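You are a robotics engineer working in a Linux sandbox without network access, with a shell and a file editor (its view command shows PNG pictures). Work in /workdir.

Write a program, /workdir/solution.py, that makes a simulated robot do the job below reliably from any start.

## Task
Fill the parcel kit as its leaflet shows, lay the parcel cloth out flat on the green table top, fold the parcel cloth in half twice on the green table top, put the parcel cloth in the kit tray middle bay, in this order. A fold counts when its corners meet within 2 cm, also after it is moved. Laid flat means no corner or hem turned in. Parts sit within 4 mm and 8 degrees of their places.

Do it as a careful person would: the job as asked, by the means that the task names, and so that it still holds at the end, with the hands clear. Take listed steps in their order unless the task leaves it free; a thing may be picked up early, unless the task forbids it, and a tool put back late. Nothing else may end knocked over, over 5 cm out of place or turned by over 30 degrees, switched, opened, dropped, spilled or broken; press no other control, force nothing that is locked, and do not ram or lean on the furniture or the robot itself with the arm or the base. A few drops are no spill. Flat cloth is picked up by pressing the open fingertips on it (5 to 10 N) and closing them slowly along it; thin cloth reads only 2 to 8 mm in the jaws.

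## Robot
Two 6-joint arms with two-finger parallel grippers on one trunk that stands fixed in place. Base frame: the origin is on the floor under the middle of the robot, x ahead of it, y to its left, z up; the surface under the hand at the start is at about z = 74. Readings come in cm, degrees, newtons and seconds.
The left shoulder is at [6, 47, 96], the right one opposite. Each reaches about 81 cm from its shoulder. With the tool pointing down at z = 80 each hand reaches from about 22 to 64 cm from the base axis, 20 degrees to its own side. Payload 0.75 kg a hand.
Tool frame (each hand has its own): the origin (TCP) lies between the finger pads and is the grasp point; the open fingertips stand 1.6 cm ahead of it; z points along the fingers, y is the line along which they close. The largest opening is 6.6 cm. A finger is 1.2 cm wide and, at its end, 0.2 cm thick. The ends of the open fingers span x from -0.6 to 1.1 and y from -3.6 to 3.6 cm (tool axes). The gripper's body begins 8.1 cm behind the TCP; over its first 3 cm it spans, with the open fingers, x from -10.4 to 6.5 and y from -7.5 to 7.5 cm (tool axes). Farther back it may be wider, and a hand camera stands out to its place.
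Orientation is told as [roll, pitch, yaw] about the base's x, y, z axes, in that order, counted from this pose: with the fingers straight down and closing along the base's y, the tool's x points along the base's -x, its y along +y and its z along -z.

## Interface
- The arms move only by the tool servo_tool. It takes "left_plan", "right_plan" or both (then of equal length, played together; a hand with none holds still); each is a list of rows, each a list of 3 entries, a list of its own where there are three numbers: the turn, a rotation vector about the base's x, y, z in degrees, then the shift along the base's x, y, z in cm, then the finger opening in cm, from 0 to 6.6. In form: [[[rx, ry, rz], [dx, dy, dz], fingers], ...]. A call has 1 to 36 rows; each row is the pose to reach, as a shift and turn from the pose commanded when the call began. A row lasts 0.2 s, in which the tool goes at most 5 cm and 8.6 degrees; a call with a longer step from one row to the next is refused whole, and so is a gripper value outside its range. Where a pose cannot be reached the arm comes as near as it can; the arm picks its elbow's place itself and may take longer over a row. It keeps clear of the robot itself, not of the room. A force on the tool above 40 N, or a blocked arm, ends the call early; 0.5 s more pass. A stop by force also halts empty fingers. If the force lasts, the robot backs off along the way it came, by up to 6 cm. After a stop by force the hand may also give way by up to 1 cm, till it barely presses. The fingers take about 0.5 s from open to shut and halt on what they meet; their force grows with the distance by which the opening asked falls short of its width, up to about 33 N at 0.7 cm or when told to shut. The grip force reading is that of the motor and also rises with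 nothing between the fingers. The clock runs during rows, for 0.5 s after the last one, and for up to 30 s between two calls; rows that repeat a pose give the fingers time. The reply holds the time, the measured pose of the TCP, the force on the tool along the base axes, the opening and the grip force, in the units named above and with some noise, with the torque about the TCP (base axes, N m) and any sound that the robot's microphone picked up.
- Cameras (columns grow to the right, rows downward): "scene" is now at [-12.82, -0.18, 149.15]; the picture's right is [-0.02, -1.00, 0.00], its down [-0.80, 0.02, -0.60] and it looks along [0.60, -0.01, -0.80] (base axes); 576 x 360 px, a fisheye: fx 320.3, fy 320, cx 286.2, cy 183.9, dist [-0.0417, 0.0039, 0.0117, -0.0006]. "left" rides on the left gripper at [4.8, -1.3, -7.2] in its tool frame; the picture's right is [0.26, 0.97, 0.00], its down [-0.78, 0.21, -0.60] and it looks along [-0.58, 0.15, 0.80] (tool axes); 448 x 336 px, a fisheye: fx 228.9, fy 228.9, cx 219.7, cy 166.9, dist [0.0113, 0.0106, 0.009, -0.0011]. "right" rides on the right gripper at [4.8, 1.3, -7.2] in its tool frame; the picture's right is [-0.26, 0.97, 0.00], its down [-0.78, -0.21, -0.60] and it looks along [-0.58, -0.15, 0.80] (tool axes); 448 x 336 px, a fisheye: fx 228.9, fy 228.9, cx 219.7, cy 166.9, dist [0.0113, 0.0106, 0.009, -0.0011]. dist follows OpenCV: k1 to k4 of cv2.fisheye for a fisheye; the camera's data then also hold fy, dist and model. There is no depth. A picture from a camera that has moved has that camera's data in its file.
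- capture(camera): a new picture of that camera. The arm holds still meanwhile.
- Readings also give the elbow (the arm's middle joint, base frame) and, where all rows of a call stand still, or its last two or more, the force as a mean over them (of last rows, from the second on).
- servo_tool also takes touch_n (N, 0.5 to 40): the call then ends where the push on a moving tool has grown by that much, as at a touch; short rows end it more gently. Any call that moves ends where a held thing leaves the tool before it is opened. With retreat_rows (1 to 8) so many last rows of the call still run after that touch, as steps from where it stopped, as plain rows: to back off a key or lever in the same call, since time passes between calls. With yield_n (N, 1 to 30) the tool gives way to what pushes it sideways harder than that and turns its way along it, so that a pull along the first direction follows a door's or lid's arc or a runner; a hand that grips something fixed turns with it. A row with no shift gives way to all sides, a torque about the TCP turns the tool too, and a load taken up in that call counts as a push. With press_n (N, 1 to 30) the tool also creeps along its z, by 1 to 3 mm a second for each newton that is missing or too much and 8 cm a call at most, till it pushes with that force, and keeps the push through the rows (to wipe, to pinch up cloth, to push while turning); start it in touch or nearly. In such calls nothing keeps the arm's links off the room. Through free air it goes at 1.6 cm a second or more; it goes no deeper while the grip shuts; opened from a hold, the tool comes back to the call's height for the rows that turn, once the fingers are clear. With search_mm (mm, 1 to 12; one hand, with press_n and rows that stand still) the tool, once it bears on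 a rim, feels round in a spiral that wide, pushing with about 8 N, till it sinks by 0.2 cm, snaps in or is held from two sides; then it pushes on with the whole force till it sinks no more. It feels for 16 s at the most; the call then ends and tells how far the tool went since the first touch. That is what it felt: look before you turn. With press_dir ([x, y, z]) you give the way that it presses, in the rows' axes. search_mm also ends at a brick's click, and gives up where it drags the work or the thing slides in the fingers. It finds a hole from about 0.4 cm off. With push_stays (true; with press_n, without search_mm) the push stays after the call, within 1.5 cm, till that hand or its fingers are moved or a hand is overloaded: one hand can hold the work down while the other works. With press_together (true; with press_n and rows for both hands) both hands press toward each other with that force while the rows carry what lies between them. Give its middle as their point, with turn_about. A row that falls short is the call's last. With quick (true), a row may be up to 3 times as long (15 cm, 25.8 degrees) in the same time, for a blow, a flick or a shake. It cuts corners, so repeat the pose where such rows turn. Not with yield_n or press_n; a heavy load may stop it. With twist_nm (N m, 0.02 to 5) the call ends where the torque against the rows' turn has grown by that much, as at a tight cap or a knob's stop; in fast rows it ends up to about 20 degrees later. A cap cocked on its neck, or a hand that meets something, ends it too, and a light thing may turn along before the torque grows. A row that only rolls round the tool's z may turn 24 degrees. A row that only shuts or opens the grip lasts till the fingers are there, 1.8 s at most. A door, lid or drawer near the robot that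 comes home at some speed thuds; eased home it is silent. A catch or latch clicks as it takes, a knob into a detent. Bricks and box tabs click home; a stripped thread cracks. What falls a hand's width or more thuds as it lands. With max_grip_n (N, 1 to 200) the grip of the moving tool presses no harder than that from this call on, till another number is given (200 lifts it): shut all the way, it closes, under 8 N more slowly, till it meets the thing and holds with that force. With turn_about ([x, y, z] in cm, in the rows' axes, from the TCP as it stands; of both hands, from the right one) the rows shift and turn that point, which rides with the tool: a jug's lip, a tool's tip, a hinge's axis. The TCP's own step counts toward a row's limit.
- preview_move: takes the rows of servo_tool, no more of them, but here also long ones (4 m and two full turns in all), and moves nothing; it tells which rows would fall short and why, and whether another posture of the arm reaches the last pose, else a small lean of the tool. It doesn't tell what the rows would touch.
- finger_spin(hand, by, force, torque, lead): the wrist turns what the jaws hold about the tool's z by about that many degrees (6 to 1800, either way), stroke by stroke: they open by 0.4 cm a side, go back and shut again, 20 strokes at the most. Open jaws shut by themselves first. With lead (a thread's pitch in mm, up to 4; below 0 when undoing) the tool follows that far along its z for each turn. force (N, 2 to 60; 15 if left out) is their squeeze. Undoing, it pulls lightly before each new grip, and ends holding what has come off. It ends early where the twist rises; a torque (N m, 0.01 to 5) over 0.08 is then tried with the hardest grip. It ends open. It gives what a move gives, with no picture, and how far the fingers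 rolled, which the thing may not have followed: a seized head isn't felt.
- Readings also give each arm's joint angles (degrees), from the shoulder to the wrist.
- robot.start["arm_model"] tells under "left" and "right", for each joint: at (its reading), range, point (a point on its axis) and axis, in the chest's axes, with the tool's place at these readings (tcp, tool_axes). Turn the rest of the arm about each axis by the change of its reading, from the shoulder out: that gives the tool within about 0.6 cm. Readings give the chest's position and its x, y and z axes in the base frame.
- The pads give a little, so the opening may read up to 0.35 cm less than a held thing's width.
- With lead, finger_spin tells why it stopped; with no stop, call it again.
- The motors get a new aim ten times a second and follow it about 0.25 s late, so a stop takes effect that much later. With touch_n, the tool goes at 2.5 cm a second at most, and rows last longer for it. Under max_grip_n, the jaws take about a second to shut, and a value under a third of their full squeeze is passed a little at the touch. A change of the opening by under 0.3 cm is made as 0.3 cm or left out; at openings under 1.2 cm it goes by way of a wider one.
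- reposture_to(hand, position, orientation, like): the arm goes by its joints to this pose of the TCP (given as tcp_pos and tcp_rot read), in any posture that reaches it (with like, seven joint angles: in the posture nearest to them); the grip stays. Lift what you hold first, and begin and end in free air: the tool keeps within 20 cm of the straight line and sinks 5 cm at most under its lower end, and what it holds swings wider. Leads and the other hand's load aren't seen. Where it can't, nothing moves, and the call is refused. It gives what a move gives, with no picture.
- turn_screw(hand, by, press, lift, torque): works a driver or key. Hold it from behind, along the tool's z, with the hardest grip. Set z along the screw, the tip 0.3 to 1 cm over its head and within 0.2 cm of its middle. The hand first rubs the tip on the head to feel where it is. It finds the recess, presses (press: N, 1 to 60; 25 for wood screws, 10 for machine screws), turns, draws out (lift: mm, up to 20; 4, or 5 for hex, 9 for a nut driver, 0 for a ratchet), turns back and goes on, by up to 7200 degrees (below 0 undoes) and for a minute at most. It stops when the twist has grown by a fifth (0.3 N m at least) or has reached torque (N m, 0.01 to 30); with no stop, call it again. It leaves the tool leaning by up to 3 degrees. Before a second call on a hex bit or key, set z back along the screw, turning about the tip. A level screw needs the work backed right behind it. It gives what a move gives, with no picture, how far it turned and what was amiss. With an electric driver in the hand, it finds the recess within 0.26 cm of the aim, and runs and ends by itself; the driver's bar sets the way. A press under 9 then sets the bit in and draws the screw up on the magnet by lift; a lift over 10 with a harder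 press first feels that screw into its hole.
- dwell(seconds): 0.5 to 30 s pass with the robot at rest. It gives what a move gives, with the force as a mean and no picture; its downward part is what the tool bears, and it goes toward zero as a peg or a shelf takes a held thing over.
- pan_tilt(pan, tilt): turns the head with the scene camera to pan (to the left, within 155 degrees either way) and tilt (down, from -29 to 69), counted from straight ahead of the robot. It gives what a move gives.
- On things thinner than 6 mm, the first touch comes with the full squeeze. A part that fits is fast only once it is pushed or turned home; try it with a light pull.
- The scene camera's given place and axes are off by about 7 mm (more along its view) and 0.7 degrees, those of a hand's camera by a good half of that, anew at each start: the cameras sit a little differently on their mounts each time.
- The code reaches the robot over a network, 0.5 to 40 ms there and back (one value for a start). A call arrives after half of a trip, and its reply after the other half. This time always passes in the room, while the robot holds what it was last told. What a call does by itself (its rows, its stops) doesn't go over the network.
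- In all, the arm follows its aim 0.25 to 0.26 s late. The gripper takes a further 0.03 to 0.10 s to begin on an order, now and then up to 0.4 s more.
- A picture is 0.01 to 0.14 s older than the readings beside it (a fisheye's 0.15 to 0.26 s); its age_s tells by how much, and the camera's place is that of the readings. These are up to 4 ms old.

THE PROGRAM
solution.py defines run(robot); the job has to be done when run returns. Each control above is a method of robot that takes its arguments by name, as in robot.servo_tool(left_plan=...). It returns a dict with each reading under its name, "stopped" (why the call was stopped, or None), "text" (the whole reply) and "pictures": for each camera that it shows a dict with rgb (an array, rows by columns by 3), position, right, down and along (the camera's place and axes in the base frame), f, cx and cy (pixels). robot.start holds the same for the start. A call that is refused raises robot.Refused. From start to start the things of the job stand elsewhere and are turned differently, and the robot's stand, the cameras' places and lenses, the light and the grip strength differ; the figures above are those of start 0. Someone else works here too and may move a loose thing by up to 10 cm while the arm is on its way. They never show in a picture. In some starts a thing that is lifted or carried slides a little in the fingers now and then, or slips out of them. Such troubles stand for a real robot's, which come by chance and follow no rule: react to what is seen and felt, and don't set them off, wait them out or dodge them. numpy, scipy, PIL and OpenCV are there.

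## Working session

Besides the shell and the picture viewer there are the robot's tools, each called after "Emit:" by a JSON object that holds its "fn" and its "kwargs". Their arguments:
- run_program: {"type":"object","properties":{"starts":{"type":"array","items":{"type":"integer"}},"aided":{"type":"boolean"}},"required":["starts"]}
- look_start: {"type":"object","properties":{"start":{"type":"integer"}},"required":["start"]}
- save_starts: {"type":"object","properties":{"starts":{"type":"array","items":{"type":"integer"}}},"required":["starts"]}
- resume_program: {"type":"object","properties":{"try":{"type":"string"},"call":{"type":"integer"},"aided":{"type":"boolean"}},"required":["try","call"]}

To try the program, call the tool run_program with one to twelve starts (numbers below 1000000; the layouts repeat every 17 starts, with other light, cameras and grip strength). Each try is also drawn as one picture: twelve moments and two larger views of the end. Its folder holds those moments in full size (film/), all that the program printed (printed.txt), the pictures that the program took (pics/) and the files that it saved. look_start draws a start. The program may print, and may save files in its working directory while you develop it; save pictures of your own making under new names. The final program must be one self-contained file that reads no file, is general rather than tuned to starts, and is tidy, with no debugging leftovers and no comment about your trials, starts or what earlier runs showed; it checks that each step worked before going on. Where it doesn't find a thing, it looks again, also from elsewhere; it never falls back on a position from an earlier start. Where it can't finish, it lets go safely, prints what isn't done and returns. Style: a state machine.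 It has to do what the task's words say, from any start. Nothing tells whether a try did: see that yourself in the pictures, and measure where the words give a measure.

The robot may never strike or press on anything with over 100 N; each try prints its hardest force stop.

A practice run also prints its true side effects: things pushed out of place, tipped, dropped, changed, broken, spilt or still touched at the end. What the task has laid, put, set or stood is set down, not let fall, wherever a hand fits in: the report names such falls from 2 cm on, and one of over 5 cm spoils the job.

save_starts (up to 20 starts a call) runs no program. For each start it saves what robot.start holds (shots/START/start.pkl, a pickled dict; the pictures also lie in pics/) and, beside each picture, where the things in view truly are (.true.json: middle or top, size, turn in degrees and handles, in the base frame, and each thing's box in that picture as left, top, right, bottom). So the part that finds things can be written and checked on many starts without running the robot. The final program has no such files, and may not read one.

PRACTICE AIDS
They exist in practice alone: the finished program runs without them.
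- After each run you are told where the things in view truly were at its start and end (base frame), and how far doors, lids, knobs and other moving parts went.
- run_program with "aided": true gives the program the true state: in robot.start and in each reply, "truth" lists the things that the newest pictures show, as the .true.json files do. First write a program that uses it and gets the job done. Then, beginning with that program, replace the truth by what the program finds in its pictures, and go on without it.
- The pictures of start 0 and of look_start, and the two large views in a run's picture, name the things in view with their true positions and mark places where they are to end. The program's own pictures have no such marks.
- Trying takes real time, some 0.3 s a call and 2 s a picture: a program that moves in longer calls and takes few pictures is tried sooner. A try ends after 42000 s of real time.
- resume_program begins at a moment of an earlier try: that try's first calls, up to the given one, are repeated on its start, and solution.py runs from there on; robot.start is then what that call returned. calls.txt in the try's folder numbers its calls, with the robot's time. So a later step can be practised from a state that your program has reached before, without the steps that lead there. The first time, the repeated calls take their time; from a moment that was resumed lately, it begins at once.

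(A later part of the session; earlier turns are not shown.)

```bash
cd /workdir && sed -n 40,50p runs/014_start26/log.txt | cut -c1-200; sed -n 132,156p runs/014_start26/log.txt | cut -c1-260; echo ...; sed -n 180,236p runs/014_start26/log.txt | grep -v "track\|learn\|inspect" | cut -c1-230
```

```text
[35 68] thread reel P(41.58 9.52 74.00|x -0.0|z 0.000 0.000 1.000) mine-true [-0.02  0.12  0.  ] true [41.6, 9.4, 77.1] yaw 179.0 tilt 0
[35 68] thread reel P(48.89 9.99 74.00|x -0.0|z -0.000 0.000 1.000) mine-true [-0.01  0.09  0.  ] true [48.9, 9.9, 77.1] yaw 78.0 tilt 0
[35 68] gum bottle P(50.42 -22.18 74.01|x -0.0|z -0.000 -0.000 1.000) mine-true [0.22 0.22 0.06] true [50.2, -22.4, 77.9] yaw 64.0 tilt 0
[35 68] gum bottle P(37.59 -5.82 74.00|x -0.0|z -0.000 -0.000 1.000) mine-true [0.19 0.38 0.05] true [37.4, -6.2, 77.9] yaw 77.0 tilt 0
[35 68] candle P(25.67 10.76 74.01|x 0.0|z -0.000 -0.000 1.000) mine-true [-0.03  0.16 -0.19] true [25.7, 10.6, 78.2] yaw -56.0 tilt 0
[35 68] candle P(41.37 -24.51 74.01|x -0.0|z 0.000 0.000 1.000) mine-true [ 0.27  0.19 -0.19] true [41.1, -24.7, 78.2] yaw -102.0 tilt 0
[35 68] wax stick P(25.04 -8.89 74.80|x 104.2|z 0.010 1.000 0.000) mine-true [-0.12 -0.09  0.  ] true [25.2, -4.3, 74.8] yaw -90.0 tilt 90
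[35 68] wax stick P(32.11 -1.87 74.80|x 79.8|z 0.096 0.995 0.000) mine-true [-0.06  0.    0.  ] true [32.6, 2.6, 74.8] yaw -96.0 tilt 90
[35 68] parcel seal P(41.00 -16.71 74.02|x 0.0|z 0.000 -0.000 1.000) mine-true [0.3  0.29 0.02] true [40.7, -17.0, 78.2] yaw -89.0 tilt 0
[35 68] BIAS 9 0.49 [0.08 0.15]
[35 68] STATE take CHECKPOINT 35 27.62 -57.13 68.30
[126 275] lower [0.08 0.08 0.28] [-2.7 -1.  10. ] 3.26
[127 277] lower [0.09 0.17 0.76] [-5.9  0.9 19.4] 3.30
[129 279] inspect thread reel ((5 0.07 [-0.05 -0.   -0.  ] [0. 0. 0.]) (9 0.38 [ 2.    0.03 -0.5 ] [ 0.01 18.19  0.  ]))
[129 279]    held True mine-true [ 0.09  0.5  -0.06] true [30.8, -30.8, 86.2] yaw 77.0 tilt 29
[129 279] host 12 0.10 [ 0.51 -0.16  0.16] [-0.03 -0.62 -0.14] mine-true [-0.56  1.4   0.  ] true [40.3, -31.8, 76.4] yaw -91.0 tilt 0
[129 279] slab black foam block 95 0.74 P(40.41 -31.53 78.51|x -0.6|z -0.006 -0.001 1.000)
[131 282] inspect thread reel ((8 0.35 [-0.01  0.   -0.  ] [0.   0.02 0.  ]) (19 0.31 [ 1.87 -0.3  -0.48] [ 1.24 10.24  0.13]))
[131 282]    held False mine-true [0.08 0.49 0.05] true [31.3, -31.8, 84.5] yaw 81.0 tilt 11
[131 282] host 109 0.67 [ 0.12 -0.1  -0.08] [-0.02 -0.54 -0.07] mine-true [0.11 0.27 0.  ] true [40.3, -31.8, 76.4] yaw -91.0 tilt 0
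[135 287] lower [0.08 0.12 0.13] [0.1 0.4 9. ] 3.28
[136 288] lower [0.01 0.1  0.27] [-5.1  3.  15.7] 3.28
[139 291] shows thread reel 0.65 0.09
[139 291] seated thread reel mine-true [-0.07  0.88  0.  ] true [31.6, -32.4, 77.5] yaw 76.0 tilt 0
[139 291] STATE take CHECKPOINT 139 23.95 -32.25 290.80
[139 291] plan thread reel P(48.89 9.99 74.00|x -0.0|z -0.000 0.000 1.000) 5.76 left (P(48.97 9.91 79.84|x 135.0|z 0.183 -0.183 -0.966) set down)
[142 302] track thread reel 0.80 ((0.81 (48.90 10.40) 1.00))
[142 302] spot thread reel P(48.96 10.05 74.00|x -0.0|z -0.000 0.000 1.000) [ 0.07  0.05 -0.  ] mine-true [ 0.06  0.15 -0.  ] true [48.9, 9.9, 77.1] yaw 78.0 tilt 0 grasp P(48.97 9.91 79.84|x 135.0|z 0.183 -0.183 -0.966)
[144 307] grip thread reel 3.28 3.36 [-4.9  3.   2.3]
[146 308] inspect thread reel ((42 0.71 [-0.01 -0.08  0.01] [ 0.29  0.06 -0.  ]) (42 0.72 [-0.01 -0.08  0.06] [ 0.54  1.18 -0.  ]))
[146 308]    held False mine-true [ 0.06  0.16 -0.01] true [48.8, 10.0, 81.5] yaw 78.0 tilt 1
[146 308] STATE set down CHECKPOINT 146 49.10 -57.11 308.50
[148 314] inspect thread reel ((40 0.70 [ 0.02 -0.07 -0.01] [ 0.18  0.25 -0.  ]) (39 0.68 [ 0.04 -0.08  0.03] [ 0.51  1.72 -0.  ]))
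[148 314]    held False mine-true [0.11 0.08 0.16] true [31.4, -7.5, 79.9] yaw 93.0 tilt 0
[149 315] learn: outlier left [ 0.01 -0.78 -0.18 -0.54 -0.65 -0.  ]
[150 317] set down P(31.50 -7.50 74.00|x 15.0|z 0.000 0.000 1.000) [ 0.4  -0.62  1.67] [-1.9  3.4 15.7] P(31.80 -7.61 79.92|x 150.0|z 0.238 -0.133 -0.962)
...
[173 382] plan thread reel P(43.70 -3.62 75.68|x -99.7|z 0.096 0.995 -0.000) 13.75 left (P(44.21 1.72 76.14|x -95.5|z -0.055 -0.571 -0.819) set down)
[176 394] spot thread reel P(43.48 -4.08 75.68|x -105.8|z 0.137 0.991 -0.000) [-0.22 -0.46  0.  ] mine-true [ 0.1  -0.21 -1.42] true [43.8, -0.8, 77.1] yaw 108.0 tilt 113 grasp P(44.21 1.72 76.14|x -95.5|z -0.055 -0.571 -0.819)
[178 399] grip thread reel 2.92 3.36 [-1.8  2.5  2.9]
[180 401]    held False mine-true [ 0.66  0.95 -1.23] true [43.7, -2.0, 81.5] yaw 105.0 tilt 112
[180 401] STATE set down CHECKPOINT 180 44.85 -57.16 400.90
[183 410]    held False mine-true [ 0.86 -1.18  1.12] true [32.1, -13.8, 79.1] yaw -35.0 tilt 156
[185 413] set down P(33.00 -15.00 74.00|x -45.0|z 0.000 0.000 1.000) [ 0.56 -0.48  1.47] [-1.6  6.9 10.9] P(32.43 -14.42 79.39|x 134.7|z 0.573 -0.579 -0.580)
[187 417] STATE take CHECKPOINT 187 29.39 -57.15 416.80
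[187 417] plan thread reel P(33.00 -15.00 74.00|x -45.0|z 0.000 0.000 1.000) 0.02 right (P(33.10 -14.83 79.80|x -120.0|z 0.000 0.000 -1.000) seat)
[191 431] spot thread reel P(33.74 -14.07 74.00|x -0.0|z 0.000 0.000 1.000) [0.74 0.93 0.  ] mine-true [0.24 0.13 0.  ] true [33.5, -14.2, 77.1] yaw -36.0 tilt 180 grasp P(33.10 -14.83 79.80|x -120.0|z 0.000 0.000 -1.000)
[192 431] spot thread reel P(33.74 -14.09 74.00|x -0.0|z 0.000 0.000 1.000) [-0.   -0.01  0.  ] mine-true [0.24 0.11 0.  ] true [33.5, -14.2, 77.1] yaw -36.0 tilt 180 grasp P(33.84 -13.90 79.80|x -120.0|z 0.000 0.000 -1.000)
[194 436] grip thread reel 3.28 3.36 [0.2 0.4 4.8]
[196 438]    held False mine-true [0.24 0.18 0.02] true [33.3, -14.4, 81.6] yaw -36.0 tilt 180
[196 438] STATE seat CHECKPOINT 196 24.03 -14.38 437.60
[198 442]    held False mine-true [ 0.38  0.19 -0.02] true [49.3, -31.8, 84.5] yaw -67.0 tilt 179
[198 442] host 1 0.02 [ 0.29 -0.04 -0.  ] [ 0.    0.   -0.02] mine-true [0.03 0.88 0.  ] true [40.5, -32.5, 76.4] yaw -91.0 tilt 0
[198 442] slab black foam block 42 0.66 P(40.83 -32.36 78.32|x -0.4|z 0.002 0.000 1.000)
[200 445]    held False mine-true [ 0.33  0.15 -0.09] true [49.5, -32.6, 84.4] yaw -67.0 tilt 179
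[200 445] host 37 0.58 [-0.01  0.01 -0.06] [-0.03  0.11 -0.04] mine-true [0.33 0.14 0.  ] true [40.5, -32.5, 76.4] yaw -91.0 tilt 0
[206 452] lower [-0.05  0.03  0.08] [0.4 0.4 3.1] 3.28
[207 454] lower [0.03 0.05 0.02] [1.3 0.2 2. ] 3.28
[210 456] shows thread reel 0.74 0.68
[210 456] seated thread reel mine-true [0.32 0.09 0.  ] true [49.5, -32.5, 77.5] yaw -67.0 tilt 180
[210 456] STATE take CHECKPOINT 210 23.97 -32.47 456.10
[210 456] plan gum bottle P(37.59 -5.82 74.00|x -0.0|z -0.000 -0.000 1.000) 0.04 right (P(37.69 -5.64 79.50|x -120.0|z 0.000 0.000 -1.000) seat)
[212 460] spot gum bottle P(37.59 -6.06 74.00|x -0.0|z -0.000 0.000 1.000) [ 0.   -0.24  0.  ] mine-true [0.19 0.14 0.05] true [37.4, -6.2, 77.9] yaw 77.0 tilt 0 grasp P(37.69 -5.64 79.50|x -120.0|z 0.000 0.000 -1.000)
[214 465] grip gum bottle 3.04 3.20 [ 0.2 -0.2  4.8]
[216 467]    held False mine-true [0.14 0.13 0.16] true [37.5, -6.2, 82.5] yaw 74.0 tilt 0
[216 467] STATE seat CHECKPOINT 216 23.94 -6.48 467.10
[218 472]    held False mine-true [0.33 0.17 0.02] true [37.3, -32.5, 85.0] yaw 44.0 tilt 0
[218 472] host 28 0.53 [ 0.02  0.06 -0.09] [-0.03 -0.12 -0.  ] mine-true [0.32 0.16 0.  ] true [40.5, -32.5, 76.4] yaw -91.0 tilt 0
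[221 476] lower [-0.09 -0.09 -0.06] [2.1 0.  2. ] 3.04
[222 478] lower [-0.03 -0.02 -0.06] [0.9 0.2 1.6] 3.04
[225 481] shows gum bottle 0.63 0.60
[225 481] seated gum bottle mine-true [0.34 0.14 0.05] true [37.5, -32.4, 78.3] yaw 44.0 tilt 0
[225 481] STATE take CHECKPOINT 225 23.93 -32.33 480.90
[225 481] plan gum bottle P(44.75 -16.58 75.60|x -151.5|z -0.669 -0.743 0.000) inf None (None None)
[225 481] plan parcel seal P(41.00 -16.71 74.02|x 0.0|z 0.000 -0.000 1.000) 4.15 right (P(41.14 -16.56 80.92|x -135.0|z 0.000 0.000 -1.000) set down)
[227 483] spot parcel seal P(41.06 -16.61 74.00|x 0.0|z 0.000 0.000 1.000) [ 0.07  0.09 -0.02] mine-true [0.36 0.29 0.  ] true [40.7, -16.9, 78.2] yaw -89.0 tilt 0 grasp P(41.14 -16.56 80.92|x -135.0|z 0.000 0.000 -1.000)
[229 488] grip parcel seal 2.30 2.34 [-2.2 -0.5  2.2]
[231 490]    held True mine-true [0.16 0.18 0.47] true [40.7, -16.9, 83.2] yaw -89.0 tilt 0
[231 490] STATE set down CHECKPOINT 231 23.92 -16.80 489.90
```

```bash
cd /workdir && ls runs/014_start26/dbg | sed -n 25,60p | tr '\n' ' '; cat dev/m.py; cat src/a_base.py | sed -n 95,324p
```

```text
0118_spot.jpg 0122_inspect.jpg 0124_host.jpg 0124_inspect.jpg 0129_host.jpg 0129_inspect.jpg 0131_host.jpg 0131_inspect.jpg 0139_shows.jpg 0142_spot.jpg 0146_inspect.jpg 0148_inspect.jpg 0155_spot.jpg 0159_spot.jpg 0163_inspect.jpg 0166_inspect.jpg 0173_spot.jpg 0176_spot.jpg 0180_inspect.jpg 0183_inspect.jpg 0191_spot.jpg 0192_spot.jpg 0196_inspect.jpg 0198_host.jpg 0198_inspect.jpg 0200_host.jpg 0200_inspect.jpg 0210_shows.jpg 0212_spot.jpg 0216_inspect.jpg 0218_host.jpg 0218_inspect.jpg 0225_shows.jpg 0227_spot.jpg 0231_inspect.jpg 0233_inspect.jpg # usage: m.py run cols scale pattern...   montage of dbg pictures
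import sys,glob; sys.path.insert(0,'/workdir/dev')
from cam import *
run,cols,scale=sys.argv[1],int(sys.argv[2]),float(sys.argv[3])
fs=[f for p in sys.argv[4:] for f in sorted(glob.glob(f'/workdir/runs/{run}/{p}' if '/' in p else f'/workdir/runs/{run}/dbg/*{p}*'))]
mont([np.array(Image.open(f).convert('RGB')) for f in fs],cols,'/workdir/pics/a.png',scale,[f.split('/')[-3][-8:]+' '+f.split('/')[-1] for f in fs]);print(len(fs))
    return np.concatenate([xy, np.broadcast_to(TABLE + height, xy.shape[:-1])[..., None]], -1)


def tool(yaw, pitch=0.0, roll=0.0):
    """Tool orientation; a positive pitch raises the hand camera's side."""
    return turn(2, yaw) @ turn(1, pitch) @ turn(0, roll) @ DOWN


def swing(a, b):
    """The shortest rotation that takes direction a to direction b."""
    axis = np.cross(a, b)
    return rot(unit(axis) * np.degrees(np.arctan2(norm(axis), a @ b)))


def mesh(*axes):
    return np.stack(np.meshgrid(*axes, indexing="ij"), -1).reshape(-1, len(axes))


def around(centre, radius, step):
    span = np.arange(-round(radius / step), round(radius / step) + 1) * step
    offsets = mesh(span, span)
    return np.asarray(centre)[:2] + offsets[norm(offsets) <= radius + 1e-6]


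# ---------------------------------------------------------------- one arm

def finger_points(opening, depths):
    """Corners and mid-sides of both wedge-shaped fingers at these tool z."""
    points = []
    for z in depths:
        back = TIP - z
        low, high = max(-0.6 - 0.33 * back, -3.0), min(1.1 + 0.35 * back, 3.5)
        thick = min(0.2 + 0.42 * back, 3.8)
        points.append(mesh(np.linspace(low, high, 3 + int(back / 2)), opening / 2 + np.array([0, thick]), [z]))
    one = np.vstack(points)
    return one, one * [1, -1, 1]


def lowest_tip(poses, opening=0.0):
    return apply(poses, mesh((-0.6, 1.1), (-opening / 2, opening / 2), [TIP]))[..., 2].min(-1)


def backed(poses, distance):
    return poses @ pose(-distance * Z)


class Arm:
    """Kinematics, shape, calibration and servo state of one arm."""

    BODY = np.array([[x, y, -9.2, 2.4] for x in (-1.3, 1.3) for y in (-5.6, -2.8, 0, 2.8, 5.6)]
                    + [[-8.6, 0, -11.3, 3.0], [-5.0, 0, -12.0, 1.8], [5.2, 0, -7.9, 2.0]]
                    + [[0, 0, z, 4.0] for z in (-13.5, -17.0, -20.5)])

    def __init__(self, name, start):
        model = start["arm_model"][name]
        points, at = np.array(model["point"]), np.array(model["at"])
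        self.name = name
        self.sign = np.sign(model["axis"][0][2])
        self.shoulder = points[1] + start["chest position"]
        upper = points[3] - points[1]
        self.lengths = norm(np.array([upper, points[5] - points[3], model["tcp"] - points[5]]))
        outward = upper @ turn(2, self.sign * at[0])[:, 0]
        self.crank = np.degrees(np.arctan2(outward, upper[2])) - at[1]
        self.low, self.high = np.array(model["range"])[[0, 1, 3, 4, 5, 6]].T + [[6], [-6]]
        self.low[[0, 2, 3, 4]], self.high[[0, 2, 3]] = (-100, 21, -110, 14), (110, 160, 110)
        self.offsets = np.zeros(6)
        self.read(start)
        mount = inv(self.fk(self.q)) @ camera_pose(start["pictures"][name])
        self.mount = pose((4.83, 1.28 * np.sign(mount[1, 3]), -7.25), mount[:3, :3])
        self.command = pose(np.array(start[name + "_tcp_pos"]) + 0.9 * Z, DOWN)
        self.grip = OPEN
        self.load = self.held = self.taken = self.sight = None
        self.leads = np.zeros(6)
        # Per joint: friction's dead band, sag per N m of weight, and what else it trails by just here.
        self.trail = np.array([[0.23, 0.43, 0.43, 0.14, 0.11, 0.38], [0, 0.14, 0.15, 0.9, 0.9, 0], [0] * 6])
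        self.doubt = np.diag(np.r_[[0.3] * 6, 0.25 * self.trail[0], [0, 0.04, 0.04, 0.4, 0.4, 0.4], [0.1] * 6] ** 2)
        self.park = pose([24, 58 * np.sign(self.shoulder[1]), 106], tool(20 * np.sign(self.shoulder[1])))

    def read(self, reply):
        roll, pitch, yaw = reply[self.name + "_tcp_rot"]
        self.q = self.ik(pose(reply[self.name + "_tcp_pos"], tool(yaw, pitch, roll)))[0]
        self.width = reply[self.name + "_gripper_width"]
        self.force = np.array(reply[self.name + "_contact_force"])

    @property
    def joints(self):
        return self.q + self.offsets

    @property
    def tcp(self):
        return self.fk(self.joints)

    def chain(self, q):
        """Elbow, wrist and tool pose."""
        yaw = turn(2, self.sign * q[..., 0])
        elbow = self.shoulder + self.lengths[0] * (yaw @ turn(1, q[..., 1] + self.crank))[..., 2]
        forearm = yaw @ turn(1, q[..., 1] + q[..., 2])
        wrist = elbow + self.lengths[1] * forearm[..., 2]
        R = forearm @ turn(2, self.sign * q[..., 3]) @ turn(1, q[..., 4]) @ turn(2, self.sign * q[..., 5])
        return elbow, wrist, pose(wrist + self.lengths[2] * R[..., 2], R)

    def fk(self, q):
        return self.chain(q)[2]

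    def ik(self, T):
        """Joint angles, and how many degrees they keep from their limits (below 0: out of reach)."""
        upper, fore, hand = self.lengths
        wrist = pos(T) - hand * T[..., :3, 2] - self.shoulder
        cosine = (norm(wrist) ** 2 - upper ** 2 - fore ** 2) / (2 * upper * fore)
        bend = np.arccos(np.clip(cosine, -1, 1))
        lean = (np.arctan2(norm(wrist[..., :2]), wrist[..., 2])
                - np.arctan2(fore * np.sin(bend), upper + fore * np.cos(bend)))
        yaw, lean, bend = heading(wrist), np.degrees(lean), np.degrees(bend)
        M = np.swapaxes(turn(2, yaw) @ turn(1, lean + bend), -1, -2) @ T[..., :3, :3]
        q = np.stack([self.sign * yaw, lean - self.crank, bend + self.crank,
                      self.sign * heading(M[..., :, 2]),
                      np.degrees(np.arccos(np.clip(M[..., 2, 2], -1, 1))),
                      self.sign * np.degrees(np.arctan2(M[..., 2, 1], -M[..., 2, 0]))], -1)
        return q, np.minimum(q - self.low, self.high - q).min(-1)

    def balls(self, T, opening):
        """Centres and radii of balls that cover the arm with its tool at T."""
        fingers = np.vstack(finger_points(opening, (TIP, 0.7, -0.3, -1.5, -3.0, -4.5, -6.0)))
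        elbow, wrist, _ = self.chain(self.ik(T)[0])
        share = np.linspace(0, 1, 7)[:, None]
        links = [a[..., None, :] * (1 - share) + b[..., None, :] * share
                 for a, b in ((wrist, elbow), (elbow, (elbow + self.shoulder) / 2))]
        centres = np.concatenate([apply(T, np.vstack([fingers, self.BODY[:, :3]]))] + links, -2)
        return centres, np.r_[np.zeros(len(fingers)), self.BODY[:, 3], [4.0] * 14]

    def hand(self, T):
        """The balls that cover the open hand alone."""
        centres, radii = self.balls(T, OPEN)
        return centres[:-14], radii[:-14]

    def line(self, A, B, step=3.0):
        """Joint angles along the straight way from A to B, with gentle ends."""
        spin = rotvec(B[:3, :3] @ A[:3, :3].T)
        shares = eased(max(norm(pos(B) - pos(A)) / step, norm(spin) / min(6.5, 4 * step)))
        return self.ik(np.array([pose(pos(A) + s * (pos(B) - pos(A)), rot(s * spin) @ A[:3, :3]) for s in shares]))[0]

    def sweep(self, a, b):
        """Joint angles along the straight way from joint angles a to b."""
        T = self.fk(np.linspace(a, b, 13))
        spins = [norm(rotvec(R)) for R in T[1:, :3, :3] @ T[:-1, :3, :3].swapaxes(1, 2)]
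        rows = 12 * max(norm(np.diff(pos(T), axis=0)).max() / 3.8, max(spins) / 6.5)
        return a + eased(rows)[:, None] * (b - a)

    def weight(self, q):
        """The torque of the arm's weight on each joint."""
        elbow, wrist, T = self.chain(q)
        yaw = turn(2, self.sign * q[..., 0])
        forearm = yaw @ turn(1, q[..., 1] + q[..., 2])
        masses = (((self.shoulder + elbow) / 2, 0.8), ((elbow + wrist) / 2, 0.73), (wrist, 0.12),
                  (apply(T, [[-0.5, 0, -11]])[..., 0, :], 0.75))
        joints = ((yaw[..., 1], self.shoulder, 0), (yaw[..., 1], elbow, 1), (self.sign * forearm[..., 2], wrist, 3),
                  ((forearm @ turn(2, self.sign * q[..., 3]))[..., 1], wrist, 3), (self.sign * T[..., :3, 2], wrist, 3))
        torques = [sum(-0.0981 * mass * np.cross(axis, centre - point)[..., 2] for centre, mass in masses[first:])
                   for axis, point, first in joints]
        return np.stack([0 * torques[0]] + torques, -1)

    def pressing(self, q, force):
        """The joint angles to aim at so that the tool, held up at q, presses straight down."""
        levers = np.degrees(self.fk(q + 0.01 * np.eye(6))[:, 2, 3] - self.fk(q)[2, 3])
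        return q - force * levers * self.trail[1]

    def commands(self, path):
        """The poses to command for a path, leading each joint by what it trails."""
        moves = np.diff(np.vstack([self.joints, path]), axis=0)
        leads = np.sign(moves) * (np.abs(moves) > 0.012)
        for k in range(1, len(path)):
            if not moves[k].any():
                leads[k] = leads[k - 1]
        if np.abs(moves).sum(0).max() < 1:
            leads *= np.where(leads * self.leads < 0, 0.65, 1)
        self.leads = leads[-1]
        share = np.exp(-np.abs(moves).sum(0).max() / 40)
        kept = np.r_[np.ones(18), [share] * 6]
        self.trail[2] *= share
        self.doubt = self.doubt * np.outer(kept, kept) + (1 - share ** 2) * np.diag(
            np.r_[np.zeros(6), 0.15 * self.trail[0], np.zeros(6), [0.11] * 6] ** 2)
        band, sag, rest = self.trail
        return self.fk(path - self.offsets + leads * band - sag * self.weight(path) - rest)

    def learn(self, moved):
        """Updates the supposed command and the trailing from where a free move came to rest."""
        q = self.ik(self.command)[0]
        slopes = [(self.ik(nudged(self.command, 0.01 * e))[0] - q) / 0.01 for e in np.eye(6)]
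        factors = np.array([-np.sign(self.leads), self.weight(self.joints), np.ones(6)])
        H = np.hstack([np.array(slopes).T] + [np.diag(f) for f in factors])
        noise = np.diag(np.where((self.leads * moved > 0.03) & (np.abs(self.leads) == 1), 0.05, 1.5 * self.trail[0]) ** 2)
        miss = self.q - q - (factors * self.trail).sum(0)
        spread = H @ self.doubt @ H.T + noise
        log('learn', self.name, miss, 'band', self.trail[0], 'sag', self.trail[1], 'F', self.force) if VERBOSE else 0  # DBG
        if miss @ inv(spread) @ miss > 60:
            log('learn: outlier', self.name, miss)  # DBG
            self.command = self.fk(q + miss)
            self.distrust()
            return
        gain = self.doubt @ H.T @ inv(spread)
        self.command = nudged(self.command, gain[:6] @ miss)
        self.trail += (gain[6:] @ miss).reshape(3, 6)
        self.trail[0] = np.clip(self.trail[0], 0.02, 1.0)
        self.doubt += np.diag([1e-5] * 6 + [1e-4] * 6 + [0] * 6 + [3e-4] * 6) - gain @ H @ self.doubt

    def resync(self):
        """After a stop the command is only known to be near the reading."""
        self.command = self.fk(self.q - self.trail[1] * self.weight(self.joints))
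        self.distrust()

    def distrust(self):
        self.doubt[:6], self.doubt[:, :6] = 0, 0
        self.doubt[:6, :6] = np.diag([1.5] * 3 + [0.8] * 3) ** 2


def nudged(T, by):
    return pose(pos(T) + by[3:], T[:3, :3] @ rot(by[:3]))


def eased(rows):
    """Shares of a way that takes so many rows at full speed, slower at both ends."""
    steps = np.r_[0.45, np.ones(int(np.ceil(max(rows - 1.2, 0)))), 0.55, 0.2]
    return np.cumsum(steps) / steps.sum()


def camera_pose(picture):
    u, _, v = np.linalg.svd(np.array([picture["right"], picture["down"], picture["along"]], float).T)
    return pose(picture["position"], u @ v)
```

```bash
cd /workdir && python3 dev/m.py 014_start26 3 0.5 0142_spot 0148_inspect 0155_spot 0159_spot 0173_spot 0284_lost && grep -n "set down P" runs/014_*/log.txt runs/009_*/log.txt | awk '{print $1,$2,$0}' | sed -E 's/^runs\/([0-9_a-z]+)\/log.txt[^ ]* [^ ]* .*set down (P\([^)]*\)) (\[[^]]*\]) (\[[^]]*\]).*/\1 \2 \3 \4/' | cut -c1-150
```

```text
6
014_start17 P(37.50 -3.00 74.00|x 0.0|z 0.000 0.000 1.000) [ 0.01 -0.1   0.  ] [-1.2  4.7  3.5]
014_start17 P(28.50 -10.50 74.00|x -60.0|z 0.000 0.000 1.000) [ 0.02  0.01 -0.03] [-1.7  4.8  3.6]
014_start17 P(39.00 -3.00 74.00|x 75.0|z 0.000 0.000 1.000) [ 0.17 -0.    0.08] [ 2.  -4.3  5.8]
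014_start17 P(31.50 0.00 74.00|x -135.0|z 0.000 0.000 1.000) [-0.11 -0.02 -0.14] [-1.9  1.5  3. ]
014_start17 P(30.00 -3.00 74.00|x -120.0|z 0.000 0.000 1.000) [ 0.15 -0.26  0.58] [-2.7  3.7  7. ]
014_start17 P(33.00 0.00 74.00|x -15.0|z 0.000 0.000 1.000) [0.03 0.02 0.35] [-4.4  7.7  4.2]
014_start18 P(39.00 -3.00 74.00|x -15.0|z 0.000 0.000 1.000) [0.   0.02 0.26] [-3.3  5.8  0.5]
014_start18 P(39.00 -3.00 74.00|x -15.0|z 0.000 0.000 1.000) [ 0.09 -0.12  0.24] [-7.6 11.2  2.2]
014_start18 P(36.00 -19.50 74.00|x 0.0|z 0.000 0.000 1.000) [0.15 0.23 0.4 ] [-4.4 -5.   9.8]
014_start18 P(42.00 -13.50 74.00|x 0.0|z 0.000 0.000 1.000) [0.28 0.29 0.28] [-5.3 -4.3  0.8]
014_start18 P(39.00 -3.00 74.00|x 0.0|z 0.000 0.000 1.000) [0.11 0.02 0.21] [-3.  -3.1  6.3]
014_start18 P(43.50 -12.00 74.00|x 0.0|z 0.000 0.000 1.000) [ 0.07 -0.04  0.04] [0.  0.4 4.1]
014_start18 P(39.00 -3.00 74.00|x 0.0|z 0.000 0.000 1.000) [ 0.09 -0.09  0.12] [-6.9 -7.9  3.2]
014_start19 P(55.50 -33.00 74.00|x 180.0|z 0.000 0.000 1.000) [ 0.23 -0.    0.06] [3.6 2.5 0.7]
014_start19 P(30.00 -3.00 74.00|x -30.0|z 0.000 0.000 1.000) [-0.04  0.01  0.07] [ 1.  -1.5  2.2]
014_start19 P(34.50 0.00 74.00|x -15.0|z 0.000 0.000 1.000) [-0.07 -0.03  0.03] [-0.9  2.1  4.3]
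014_start19 P(34.50 0.00 74.00|x -105.0|z 0.000 0.000 1.000) [-0.03 -0.01 -0.09] [-5.6  4.8  5.4]
014_start19 P(30.00 1.50 74.00|x -135.0|z 0.000 0.000 1.000) [-0.02 -0.02  0.02] [-5.   4.3  3.4]
014_start20 P(39.00 -3.00 74.00|x -15.0|z 0.000 0.000 1.000) [ 0.02 -0.09 -0.01] [ 1.2 -0.8  4.5]
014_start20 P(37.50 -4.50 74.00|x -90.0|z 0.000 0.000 1.000) [ 0.05 -0.02  0.07] [-2.1  2.8  2.6]
014_start20 P(30.00 -3.00 74.00|x -120.0|z 0.000 0.000 1.000) [-0.09 -0.01  0.07] [-3.6  4.1  1.8]
014_start21 P(34.50 -15.00 74.00|x -60.0|z 0.000 0.000 1.000) [-0.01  0.    0.04] [-1.5 -4.6  2.1]
014_start21 P(30.00 -4.50 74.00|x 135.0|z 0.000 0.000 1.000) [-0.05  0.02 -0.04] [-5.7 -3.7  3.5]
014_start22 P(31.50 1.50 74.00|x -45.0|z 0.000 0.000 1.000) [-0.01 -0.06  0.13] [ 0.  -1.3  2.5]
014_start22 P(33.00 -16.50 74.00|x 135.0|z 0.000 0.000 1.000) [0.09 0.02 0.11] [-0.5 -0.1  2.3]
014_start22 P(30.00 -3.00 74.00|x 135.0|z 0.000 0.000 1.000) [ 0.06  0.05 -0.01] [-4.8 -3.3  3.3]
014_start22 P(54.00 -40.50 74.00|x 75.0|z 0.000 0.000 1.000) [-0.06 -0.01  0.  ] [-3.5  1.5  3.1]
014_start24 P(30.00 -3.00 74.00|x -60.0|z 0.000 0.000 1.000) [ 0.    0.01 -0.07] [-0.2  0.4  4. ]
014_start24 P(33.00 1.50 74.00|x 0.0|z 0.000 0.000 1.000) [-0.03 -0.16  0.13] [-0.8 -1.5  1.9]
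014_start24 P(28.50 -3.00 74.00|x -15.0|z 0.000 0.000 1.000) [-0.04 -0.07  0.19] [-1.4  5.1  3.8]
014_start24 P(33.00 -4.50 74.00|x -90.0|z 0.000 0.000 1.000) [ 0.03 -0.01  0.1 ] [-2.1  4.   3.3]
014_start24 P(30.00 1.50 74.00|x -135.0|z 0.000 0.000 1.000) [ 0.13 -0.05  0.2 ] [-6.7  5.1  4.8]
014_start25 P(30.00 -13.50 74.00|x 150.0|z 0.000 0.000 1.000) [-0.    0.06  0.01] [-2.7 -1.5  3. ]
014_start25 P(30.00 1.50 74.00|x 105.0|z 0.000 0.000 1.000) [-0.   -0.02 -0.02] [-4.9 -3.9  3.4]
014_start26 P(31.50 -7.50 74.00|x 15.0|z 0.000 0.000 1.000) [ 0.4  -0.62  1.67] [-1.9  3.4 15.7]
014_start26 P(45.00 -4.50 74.00|x -75.0|z 0.000 0.000 1.000) [ 0.08 -0.09  0.55] [-5.7  4.5  6.4]
014_start26 P(33.00 -15.00 74.00|x -45.0|z 0.000 0.000 1.000) [ 0.56 -0.48  1.47] [-1.6  6.9 10.9]
014_start26 P(30.00 -19.50 74.00|x 0.0|z 0.000 0.000 1.000) [0.08 0.02 0.27] [-3.4 -4.6 12.6]
014_start26 P(46.50 -21.00 74.00|x -45.0|z 0.000 0.000 1.000) [0.05 0.03 0.12] [-4.4 -6.2  4.6]
014_start28 P(36.00 -1.50 74.00|x -30.0|z 0.000 0.000 1.000) [ 0.11 -0.3   0.34] [ 1.3 -2.   2.1]
014_start28 P(36.00 -1.50 74.00|x -15.0|z 0.000 0.000 1.000) [ 0.23 -0.01  0.29] [-4.   6.3  0.6]
014_start29 P(27.00 3.00 74.00|x -30.0|z 0.000 0.000 1.000) [ 0.05  0.14 -0.02] [ 1.6 -1.7  2. ]
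014_start29 P(36.00 -10.50 74.00|x -30.0|z 0.000 0.000 1.000) [-0.07 -0.01  0.12] [-2.1 -4.4  5.5]
014_start29 P(39.00 -3.00 74.00|x -15.0|z 0.000 0.000 1.000) [0.01 0.04 0.1 ] [-2.6 -8.5  4. ]
014_start29 P(30.00 -19.50 74.00|x 180.0|z 0.000 0.000 1.000) [0.14 0.2  0.42] [-0.4 -1.3 10.8]
014_start29 P(33.00 -19.50 74.00|x 0.0|z 0.000 0.000 1.000) [0.12 0.15 0.57] [-3.  -3.1 12.2]
014_start31 P(39.00 -3.00 74.00|x -15.0|z 0.000 0.000 1.000) [0.05 0.01 0.17] [-5.9  8.1  2.6]
014_start31 P(30.00 -13.50 74.00|x 150.0|z 0.000 0.000 1.000) [ 0.1   0.06 -0.02] [-5.6 -3.1  3.6]
014_start31 P(33.00 -18.00 74.00|x 165.0|z 0.000 0.000 1.000) [-0.04 -0.13 -0.12] [-7.1 -3.9  3.2]
014_start31 P(30.00 -1.50 74.00|x 135.0|z 0.000 0.000 1.000) [-0.27  0.01 -0.08] [-5.9 -3.6  3.8]
009_start0 P(54.00 -43.50 78.00|x -90.0|z 0.000 0.000 1.000) [-0.06 -0.07 -0.16] [-6.5 -3.   2.8]
009_start0 P(54.00 -45.00 78.00|x -120.0|z 0.000 0.000 1.000) [-0.04 -0.05  0.04] [-5.8 -1.1  1.8]
009_start0 P(37.50 -3.00 74.00|x -15.0|z 0.000 0.000 1.000) [ 0.15 -0.02  0.15] [-6.9 10.5  1.2]
009_start0 P(28.50 -10.50 74.00|x -30.0|z 0.000 0.000 1.000) [0.01 0.01 0.11] [-4.5 13.5  2. ]
009_start0 P(39.00 -3.00 74.00|x 75.0|z 0.000 0.000 1.000) [-0.    0.01  0.1 ] [-7.6 11.   2.4]
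009_start0 P(31.50 0.00 74.00|x -135.0|z 0.000 0.000 1.000) [ 0.08 -0.08  0.05] [-5.9  5.8  2.6]
009_start0 P(30.00 -3.00 74.00|x -120.0|z 0.000 0.000 1.000) [0.04 0.02 0.1 ] [-5.   4.8  4.5]
009_start0 P(34.50 0.00 74.00|x -15.0|z 0.000 0.000 1.000) [ 0.07 -0.28  0.45] [ 2.2 -4.   9.4]
009_start1 P(39.00 -3.00 74.00|x -15.0|z 0.000 0.000 1.000) [ 0.13 -0.05 -0.04] [ 3.5 -4.2  4.9]
009_start1 P(39.00 -3.00 74.00|x -15.0|z 0.000 0.000 1.000) [-0.01 -0.02 -0.04] [-0.4 -0.5  2.8]
009_start1 P(37.50 -21.00 74.00|x 0.0|z 0.000 0.000 1.000) [0.   0.07 0.29] [-3.6 -2.4  9. ]
009_start1 P(43.50 -12.00 74.00|x 0.0|z 0.000 0.000 1.000) [ 0.04 -0.04  0.1 ] [2.1 0.4 5.8]
009_start1 P(39.00 -3.00 74.00|x 0.0|z 0.000 0.000 1.000) [0.05 0.05 0.09] [3.8 6.9 7.7]
009_start1 P(43.50 -12.00 74.00|x 0.0|z 0.000 0.000 1.000) [-0.02  0.01  0.27] [-0.6 -0.6  8.2]
009_start1 P(30.00 -21.00 74.00|x 0.0|z 0.000 0.000 1.000) [-0.03  0.03  0.01] [1.4 0.2 4.1]
009_start1 P(48.00 -13.50 74.00|x 0.0|z 0.000 0.000 1.000) [0.11 0.08 0.3 ] [1.9 1.6 5. ]
009_start15 P(33.00 0.00 74.00|x -45.0|z 0.000 0.000 1.000) [0.06 0.01 0.03] [-1.   0.9  2.8]
009_start15 P(54.00 -22.50 74.00|x 0.0|z 0.000 0.000 1.000) [0.05 0.   0.62] [-8.7 -4.9  7.2]
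009_start15 P(43.50 -25.50 74.00|x 0.0|z 0.000 0.000 1.000) [0.17 0.14 0.59] [-6.9 -2.5 10.4]
009_start15 P(52.50 -21.00 74.00|x 0.0|z 0.000 0.000 1.000) [0.35 0.16 0.64] [ 0.6 -0.1  6.8]
009_start15 P(43.50 -25.50 74.00|x 0.0|z 0.000 0.000 1.000) [0.02 0.27 0.28] [-3.1 -0.7 11.6]
009_start15 P(52.50 -21.00 74.00|x 0.0|z 0.000 0.000 1.000) [-0.01  0.2   0.57] [-3.8 -2.2  7.2]
009_start15 P(42.00 -24.00 74.00|x 0.0|z 0.000 0.000 1.000) [0.07 0.06 0.41] [-1.6 -0.5 11.2]
009_start2 P(48.00 -12.00 78.00|x 120.0|z 0.000 0.000 1.000) [0.27 0.12 0.28] [-2.5 -1.1  2.6]
009_start2 P(48.00 -13.50 74.00|x -120.0|z 0.000 0.000 1.000) [0.1  0.12 0.23] [0.6 0.9 2.2]
009_start2 P(28.50 -3.00 74.00|x -30.0|z 0.000 0.000 1.000) [-0.01  0.03  0.02] [ 0.6 -1.9  2.8]
009_start2 P(34.50 0.00 74.00|x -15.0|z 0.000 0.000 1.000) [ 0.08 -0.17  0.32] [ 4.  -6.1  8.1]
009_start2 P(34.50 0.00 74.00|x -120.0|z 0.000 0.000 1.000) [ 0.15 -0.07  0.13] [-6.4  5.7  2.9]
009_start2 P(30.00 1.50 74.00|x -135.0|z 0.000 0.000 1.000) [ 0.06 -0.08  0.08] [-4.8  5.3  3.6]
009_start5 P(31.50 1.50 74.00|x -45.0|z 0.000 0.000 1.000) [-0.02 -0.01  0.05] [-0.7  1.2  4.8]
009_start5 P(30.00 -18.00 74.00|x 165.0|z 0.000 0.000 1.000) [-0.02  0.01 -0.03] [-3.  -2.5  4.3]
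009_start5 P(30.00 1.50 74.00|x 135.0|z 0.000 0.000 1.000) [-0.02  0.07 -0.13] [-6.8 -5.2  3.7]
009_start6 P(51.00 -16.50 78.00|x 120.0|z 0.000 0.000 1.000) [-0.16 -0.03 -0.08] [-7.3 -1.7  2.6]
009_start8 P(57.00 -45.00 78.00|x 90.0|z 0.000 0.000 1.000) [-0.1   0.03 -0.02] [-9.7  3.   2.6]
009_start8 P(57.00 -45.00 78.00|x -90.0|z 0.000 0.000 1.000) [0.21 0.01 0.18] [1.4 0.6 3.2]
009_start8 P(48.00 -13.50 78.00|x -135.0|z 0.000 0.000 1.000) [-0.12 -0.04 -0.13] [-3.2 -2.9  4.3]
```

View /workdir/pics/a.png

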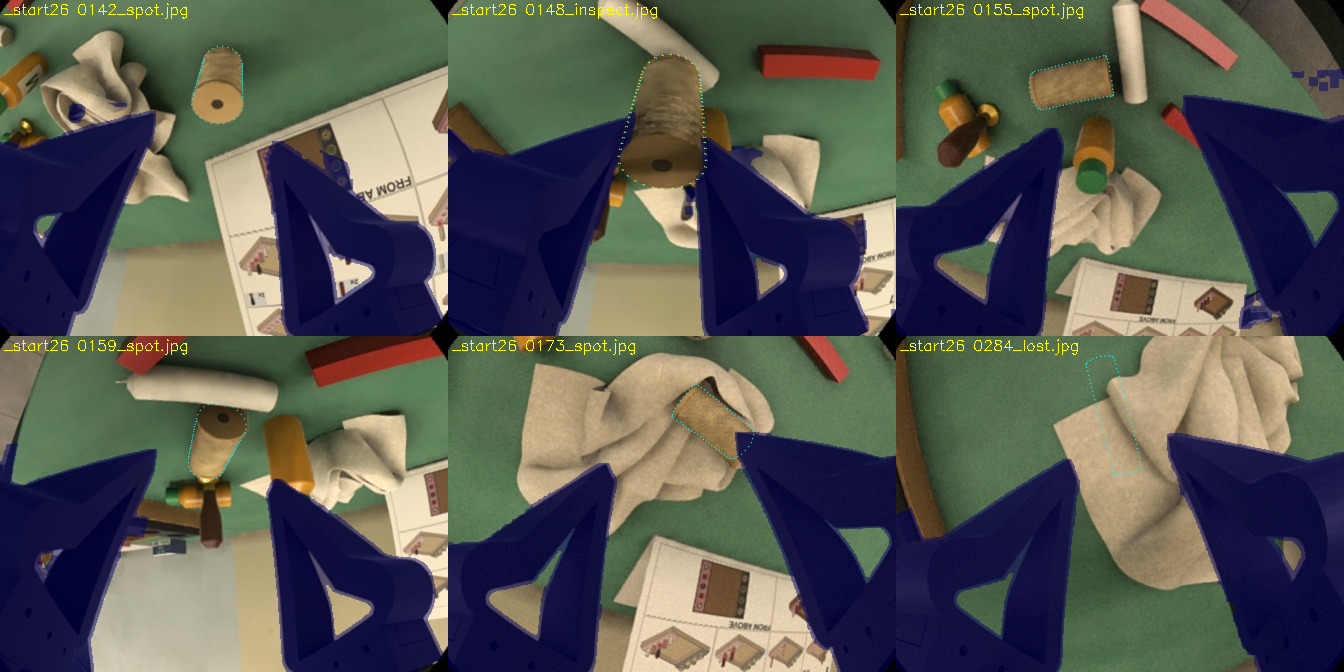

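```bash
cd /workdir && sed -n 51,131p runs/014_start26/log.txt | grep -v "inspect\|held\|track" | cut -c1-220; python3 dev/m.py 014_start26 3 0.5 '00[3-9]?_host' '00[3-9]?_shows' '01[0-2]?_host' '01[01]?_shows'
```

```text
[35 68] plan black foam block P(39.69 39.20 78.00|x -38.4|z 0.000 0.000 1.000) 7.21 left (P(44.40 35.48 78.00|x 141.6|z -0.331 0.262 -0.906) pass on)
[37 80] slab black foam block 103 0.74 P(39.67 39.22 77.97|x -38.4|z 0.001 -0.001 1.000)
[37 80] spot black foam block P(39.67 39.22 78.00|x -38.4|z 0.000 0.000 1.000) [-0.02  0.01  0.  ] mine-true [-0.13  0.22  0.  ] true [39.8, 39.0, 76.0] yaw -128.0 tilt 0 grasp P(44.40 35.48 78.00|x 141.6|z -0.331 0.262 
[39 84] grip black foam block 4.56 5.20 [-5.3  0.4  1.9]
[41 86] STATE pass on CHECKPOINT 41 43.98 -57.12 86.20
[45 99] pass 95 0.58 P(29.11 -5.10 93.03|x 157.2|z -0.003 0.005 1.000) P(29.13 -5.37 93.07|x 157.8|z -0.012 0.002 1.000)
[47 105] grip black foam block 3.68 5.20 [1.7 0.7 0.6]
[51 117] STATE seat CHECKPOINT 51 24.21 -6.13 116.80
[52 117] vantage [4 7 3] 1.46 17.67
[55 128] host 76 0.75 [ 0.1  -0.02 -0.03] [ 0.13 -0.03 -0.01] mine-true [0.32 0.03 0.  ] true [39.0, -43.0, 75.5] yaw -90.0 tilt 0
[58 134] lower [ 0.07 -0.1  -0.09] [ 1.  -1.2  2.8] 3.64
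[60 138] lower [ 0.51 -0.03  0.36] [ 1.5 -1.8 10.9] 3.78
[60 138] vantage [4 7 3] 1.06 17.28
[62 142] host 84 0.82 [ 0.23  0.12 -0.05] [ 0.13  0.03 -0.71] mine-true [ 0.12 -0.09  0.  ] true [39.3, -42.9, 75.5] yaw -91.0 tilt 0
[63 145] learn: outlier right [-0.01  0.27  0.08 -0.99 -0.09  1.35]
[64 146] lower [-0.04 -0.15 -0.01] [-2.7 -1.6  3.6] 3.78
[66 151] lower [ 0.1  -0.16  0.07] [2.8 0.3 4.1] 3.78
[67 151] vantage [4 7 3] 1.10 5.97
[69 155] host 80 0.82 [ 0.03 -0.08 -0.01] [ 0.15 -0.07 -0.11] mine-true [0.35 0.03 0.  ] true [39.3, -42.9, 75.5] yaw -91.0 tilt 0
[71 159] learn: outlier right [-0.22  0.1   0.13 -0.77 -0.16  0.73]
[73 161] lower [-0.15 -0.02 -0.05] [0.7 0.7 2.8] 3.78
[75 166] lower [-0.06 -0.04 -0.02] [1.6 0.  2.3] 3.78
[80 172] lower [-0.13 -0.16  0.19] [1.4 1.4 4.7] 3.98
[82 173] slab black foam block 124 0.63 P(39.99 -30.45 78.38|x -0.7|z 0.002 -0.000 1.000)
[82 173] shows True P(39.99 -30.45 78.40|x -0.7|z 0.000 0.000 1.000) P(39.79 -30.38 78.40|x -0.5|z 0.000 0.000 1.000)
[82 173] seated black foam block mine-true [0.39 0.05 0.  ] true [39.6, -30.5, 76.4] yaw -91.0 tilt 0
[82 173] STATE take CHECKPOINT 82 24.03 -31.71 173.20
[82 173] plan pink foam block P(40.31 19.88 78.00|x -5.8|z 0.000 0.000 1.000) 6.75 left (P(42.30 19.68 78.00|x 174.2|z -0.420 0.043 -0.906) pass on)
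[86 188] slab pink foam block 115 0.69 P(40.45 19.81 78.09|x -6.0|z 0.002 -0.002 1.000)
[86 188] spot pink foam block P(40.45 19.81 78.00|x -6.0|z 0.000 0.000 1.000) [ 0.14 -0.07  0.  ] mine-true [0.05 0.11 0.  ] true [40.4, 19.7, 76.0] yaw -96.0 tilt 0 grasp P(42.30 19.68 78.00|x 174.2|z -0.420 0.043 -0.90
[88 192] grip pink foam block 4.60 5.20 [-6.1  3.4  3.6]
[90 194] STATE pass on CHECKPOINT 90 42.33 -57.13 194.10
[95 206] pass 87 0.72 P(28.99 5.10 92.84|x 22.1|z 0.007 -0.005 1.000) P(28.68 4.84 92.98|x 22.7|z -0.000 -0.007 1.000)
[97 212] grip pink foam block 3.72 5.20 [-1.5 -8.   0.6]
[100 220] STATE seat CHECKPOINT 100 24.12 1.63 219.80
[101 220] vantage [-4  7  6] 1.83 23.37
[104 230] host 67 0.62 [ 0.12  0.1  -0.1 ] [-0.02 -0.23 -0.06] mine-true [ 0.18 -0.05  0.  ] true [39.5, -42.9, 75.5] yaw -91.0 tilt 0
[106 235] lower [0.08 0.03 0.04] [-1.  -0.5  2.7] 3.68
[108 239] lower [-0.01 -0.01  0.06] [-8.8  1.7  1.8] 3.68
[113 245] lower [-0.14 -0.03  0.01] [ 2.  -0.7  1.9] 3.98
[115 247] slab pink foam block 126 0.76 P(39.50 -55.42 78.35|x 179.4|z 0.005 0.001 1.000)
[115 247] shows True P(39.50 -55.42 78.40|x 179.4|z 0.000 0.000 1.000) P(39.67 -55.42 78.40|x -0.6|z 0.000 0.000 1.000)
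[115 247] seated pink foam block mine-true [0.5  0.08 0.  ] true [39.0, -55.5, 76.4] yaw 89.0 tilt 0
[115 247] STATE take CHECKPOINT 115 24.00 -55.42 247.00
[115 247] plan thread reel P(41.58 9.52 74.00|x -0.0|z 0.000 0.000 1.000) 2.01 right (P(41.35 9.30 79.66|x 45.0|z 0.354 0.354 -0.866) seat)
[117 258] learn: outlier right [-0.01 -0.34  0.96 -0.26 -0.93 -0.14]
[118 258] spot thread reel P(41.69 9.45 74.00|x -0.0|z 0.000 0.000 1.000) [ 0.12 -0.08  0.  ] mine-true [0.09 0.05 0.  ] true [41.6, 9.4, 77.1] yaw 179.0 tilt 0 grasp P(41.35 9.30 79.66|x 45.0|z 0.354 0.354 -0.866)
[120 263] grip thread reel 3.26 3.36 [-2.5 -1.3  0.9]
[122 265] STATE seat CHECKPOINT 122 23.97 8.65 264.60
[124 272] host 82 0.65 [-0.38 -0.06 -0.01] [ 0.03 -0.35 -0.4 ] mine-true [0.62 0.25 0.  ] true [39.5, -30.6, 76.4] yaw -92.0 tilt 0
8
```

```bash
cd /workdir && sed -n 120,134p runs/014_start26/log.txt | cut -c1-220; python3 dev/m.py 014_start26 3 0.5 0055_host 0062_host 0082_shows 0124_host 0129_host 0139_shows
```

```text
[115 247] STATE take CHECKPOINT 115 24.00 -55.42 247.00
[115 247] plan thread reel P(41.58 9.52 74.00|x -0.0|z 0.000 0.000 1.000) 2.01 right (P(41.35 9.30 79.66|x 45.0|z 0.354 0.354 -0.866) seat)
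[117 258] learn: outlier right [-0.01 -0.34  0.96 -0.26 -0.93 -0.14]
[118 258] track thread reel 0.55 ((0.78 (41.40 9.10) 1.00))
[118 258] spot thread reel P(41.69 9.45 74.00|x -0.0|z 0.000 0.000 1.000) [ 0.12 -0.08  0.  ] mine-true [0.09 0.05 0.  ] true [41.6, 9.4, 77.1] yaw 179.0 tilt 0 grasp P(41.35 9.30 79.66|x 45.0|z 0.354 0.354 -0.866)
[120 263] grip thread reel 3.26 3.36 [-2.5 -1.3  0.9]
[122 265] inspect thread reel ((10 0.33 [-0.02  0.02 -0.01] [ 0.   -0.01  0.  ]) (52 0.76 [-0.95 -0.07 -1.11] [  1.88 -13.2   -0.4 ]))
[122 265]    held True mine-true [-0.53 -0.48  0.37] true [41.8, 9.5, 81.8] yaw -177.0 tilt 0
[122 265] STATE seat CHECKPOINT 122 23.97 8.65 264.60
[124 272] inspect thread reel ((35 0.62 [-0.01  0.04 -0.01] [-0.06 -0.07 -0.  ]) (39 0.68 [ 0.01  0.05 -0.02] [0.07 0.05 0.  ]))
[124 272]    held False mine-true [-0.13  0.78  0.19] true [30.9, -31.2, 83.7] yaw 79.0 tilt 14
[124 272] host 82 0.65 [-0.38 -0.06 -0.01] [ 0.03 -0.35 -0.4 ] mine-true [0.62 0.25 0.  ] true [39.5, -30.6, 76.4] yaw -92.0 tilt 0
[126 275] lower [0.08 0.08 0.28] [-2.7 -1.  10. ] 3.26
[127 277] lower [0.09 0.17 0.76] [-5.9  0.9 19.4] 3.30
[129 279] inspect thread reel ((5 0.07 [-0.05 -0.   -0.  ] [0. 0. 0.]) (9 0.38 [ 2.    0.03 -0.5 ] [ 0.01 18.19  0.  ]))
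6
```

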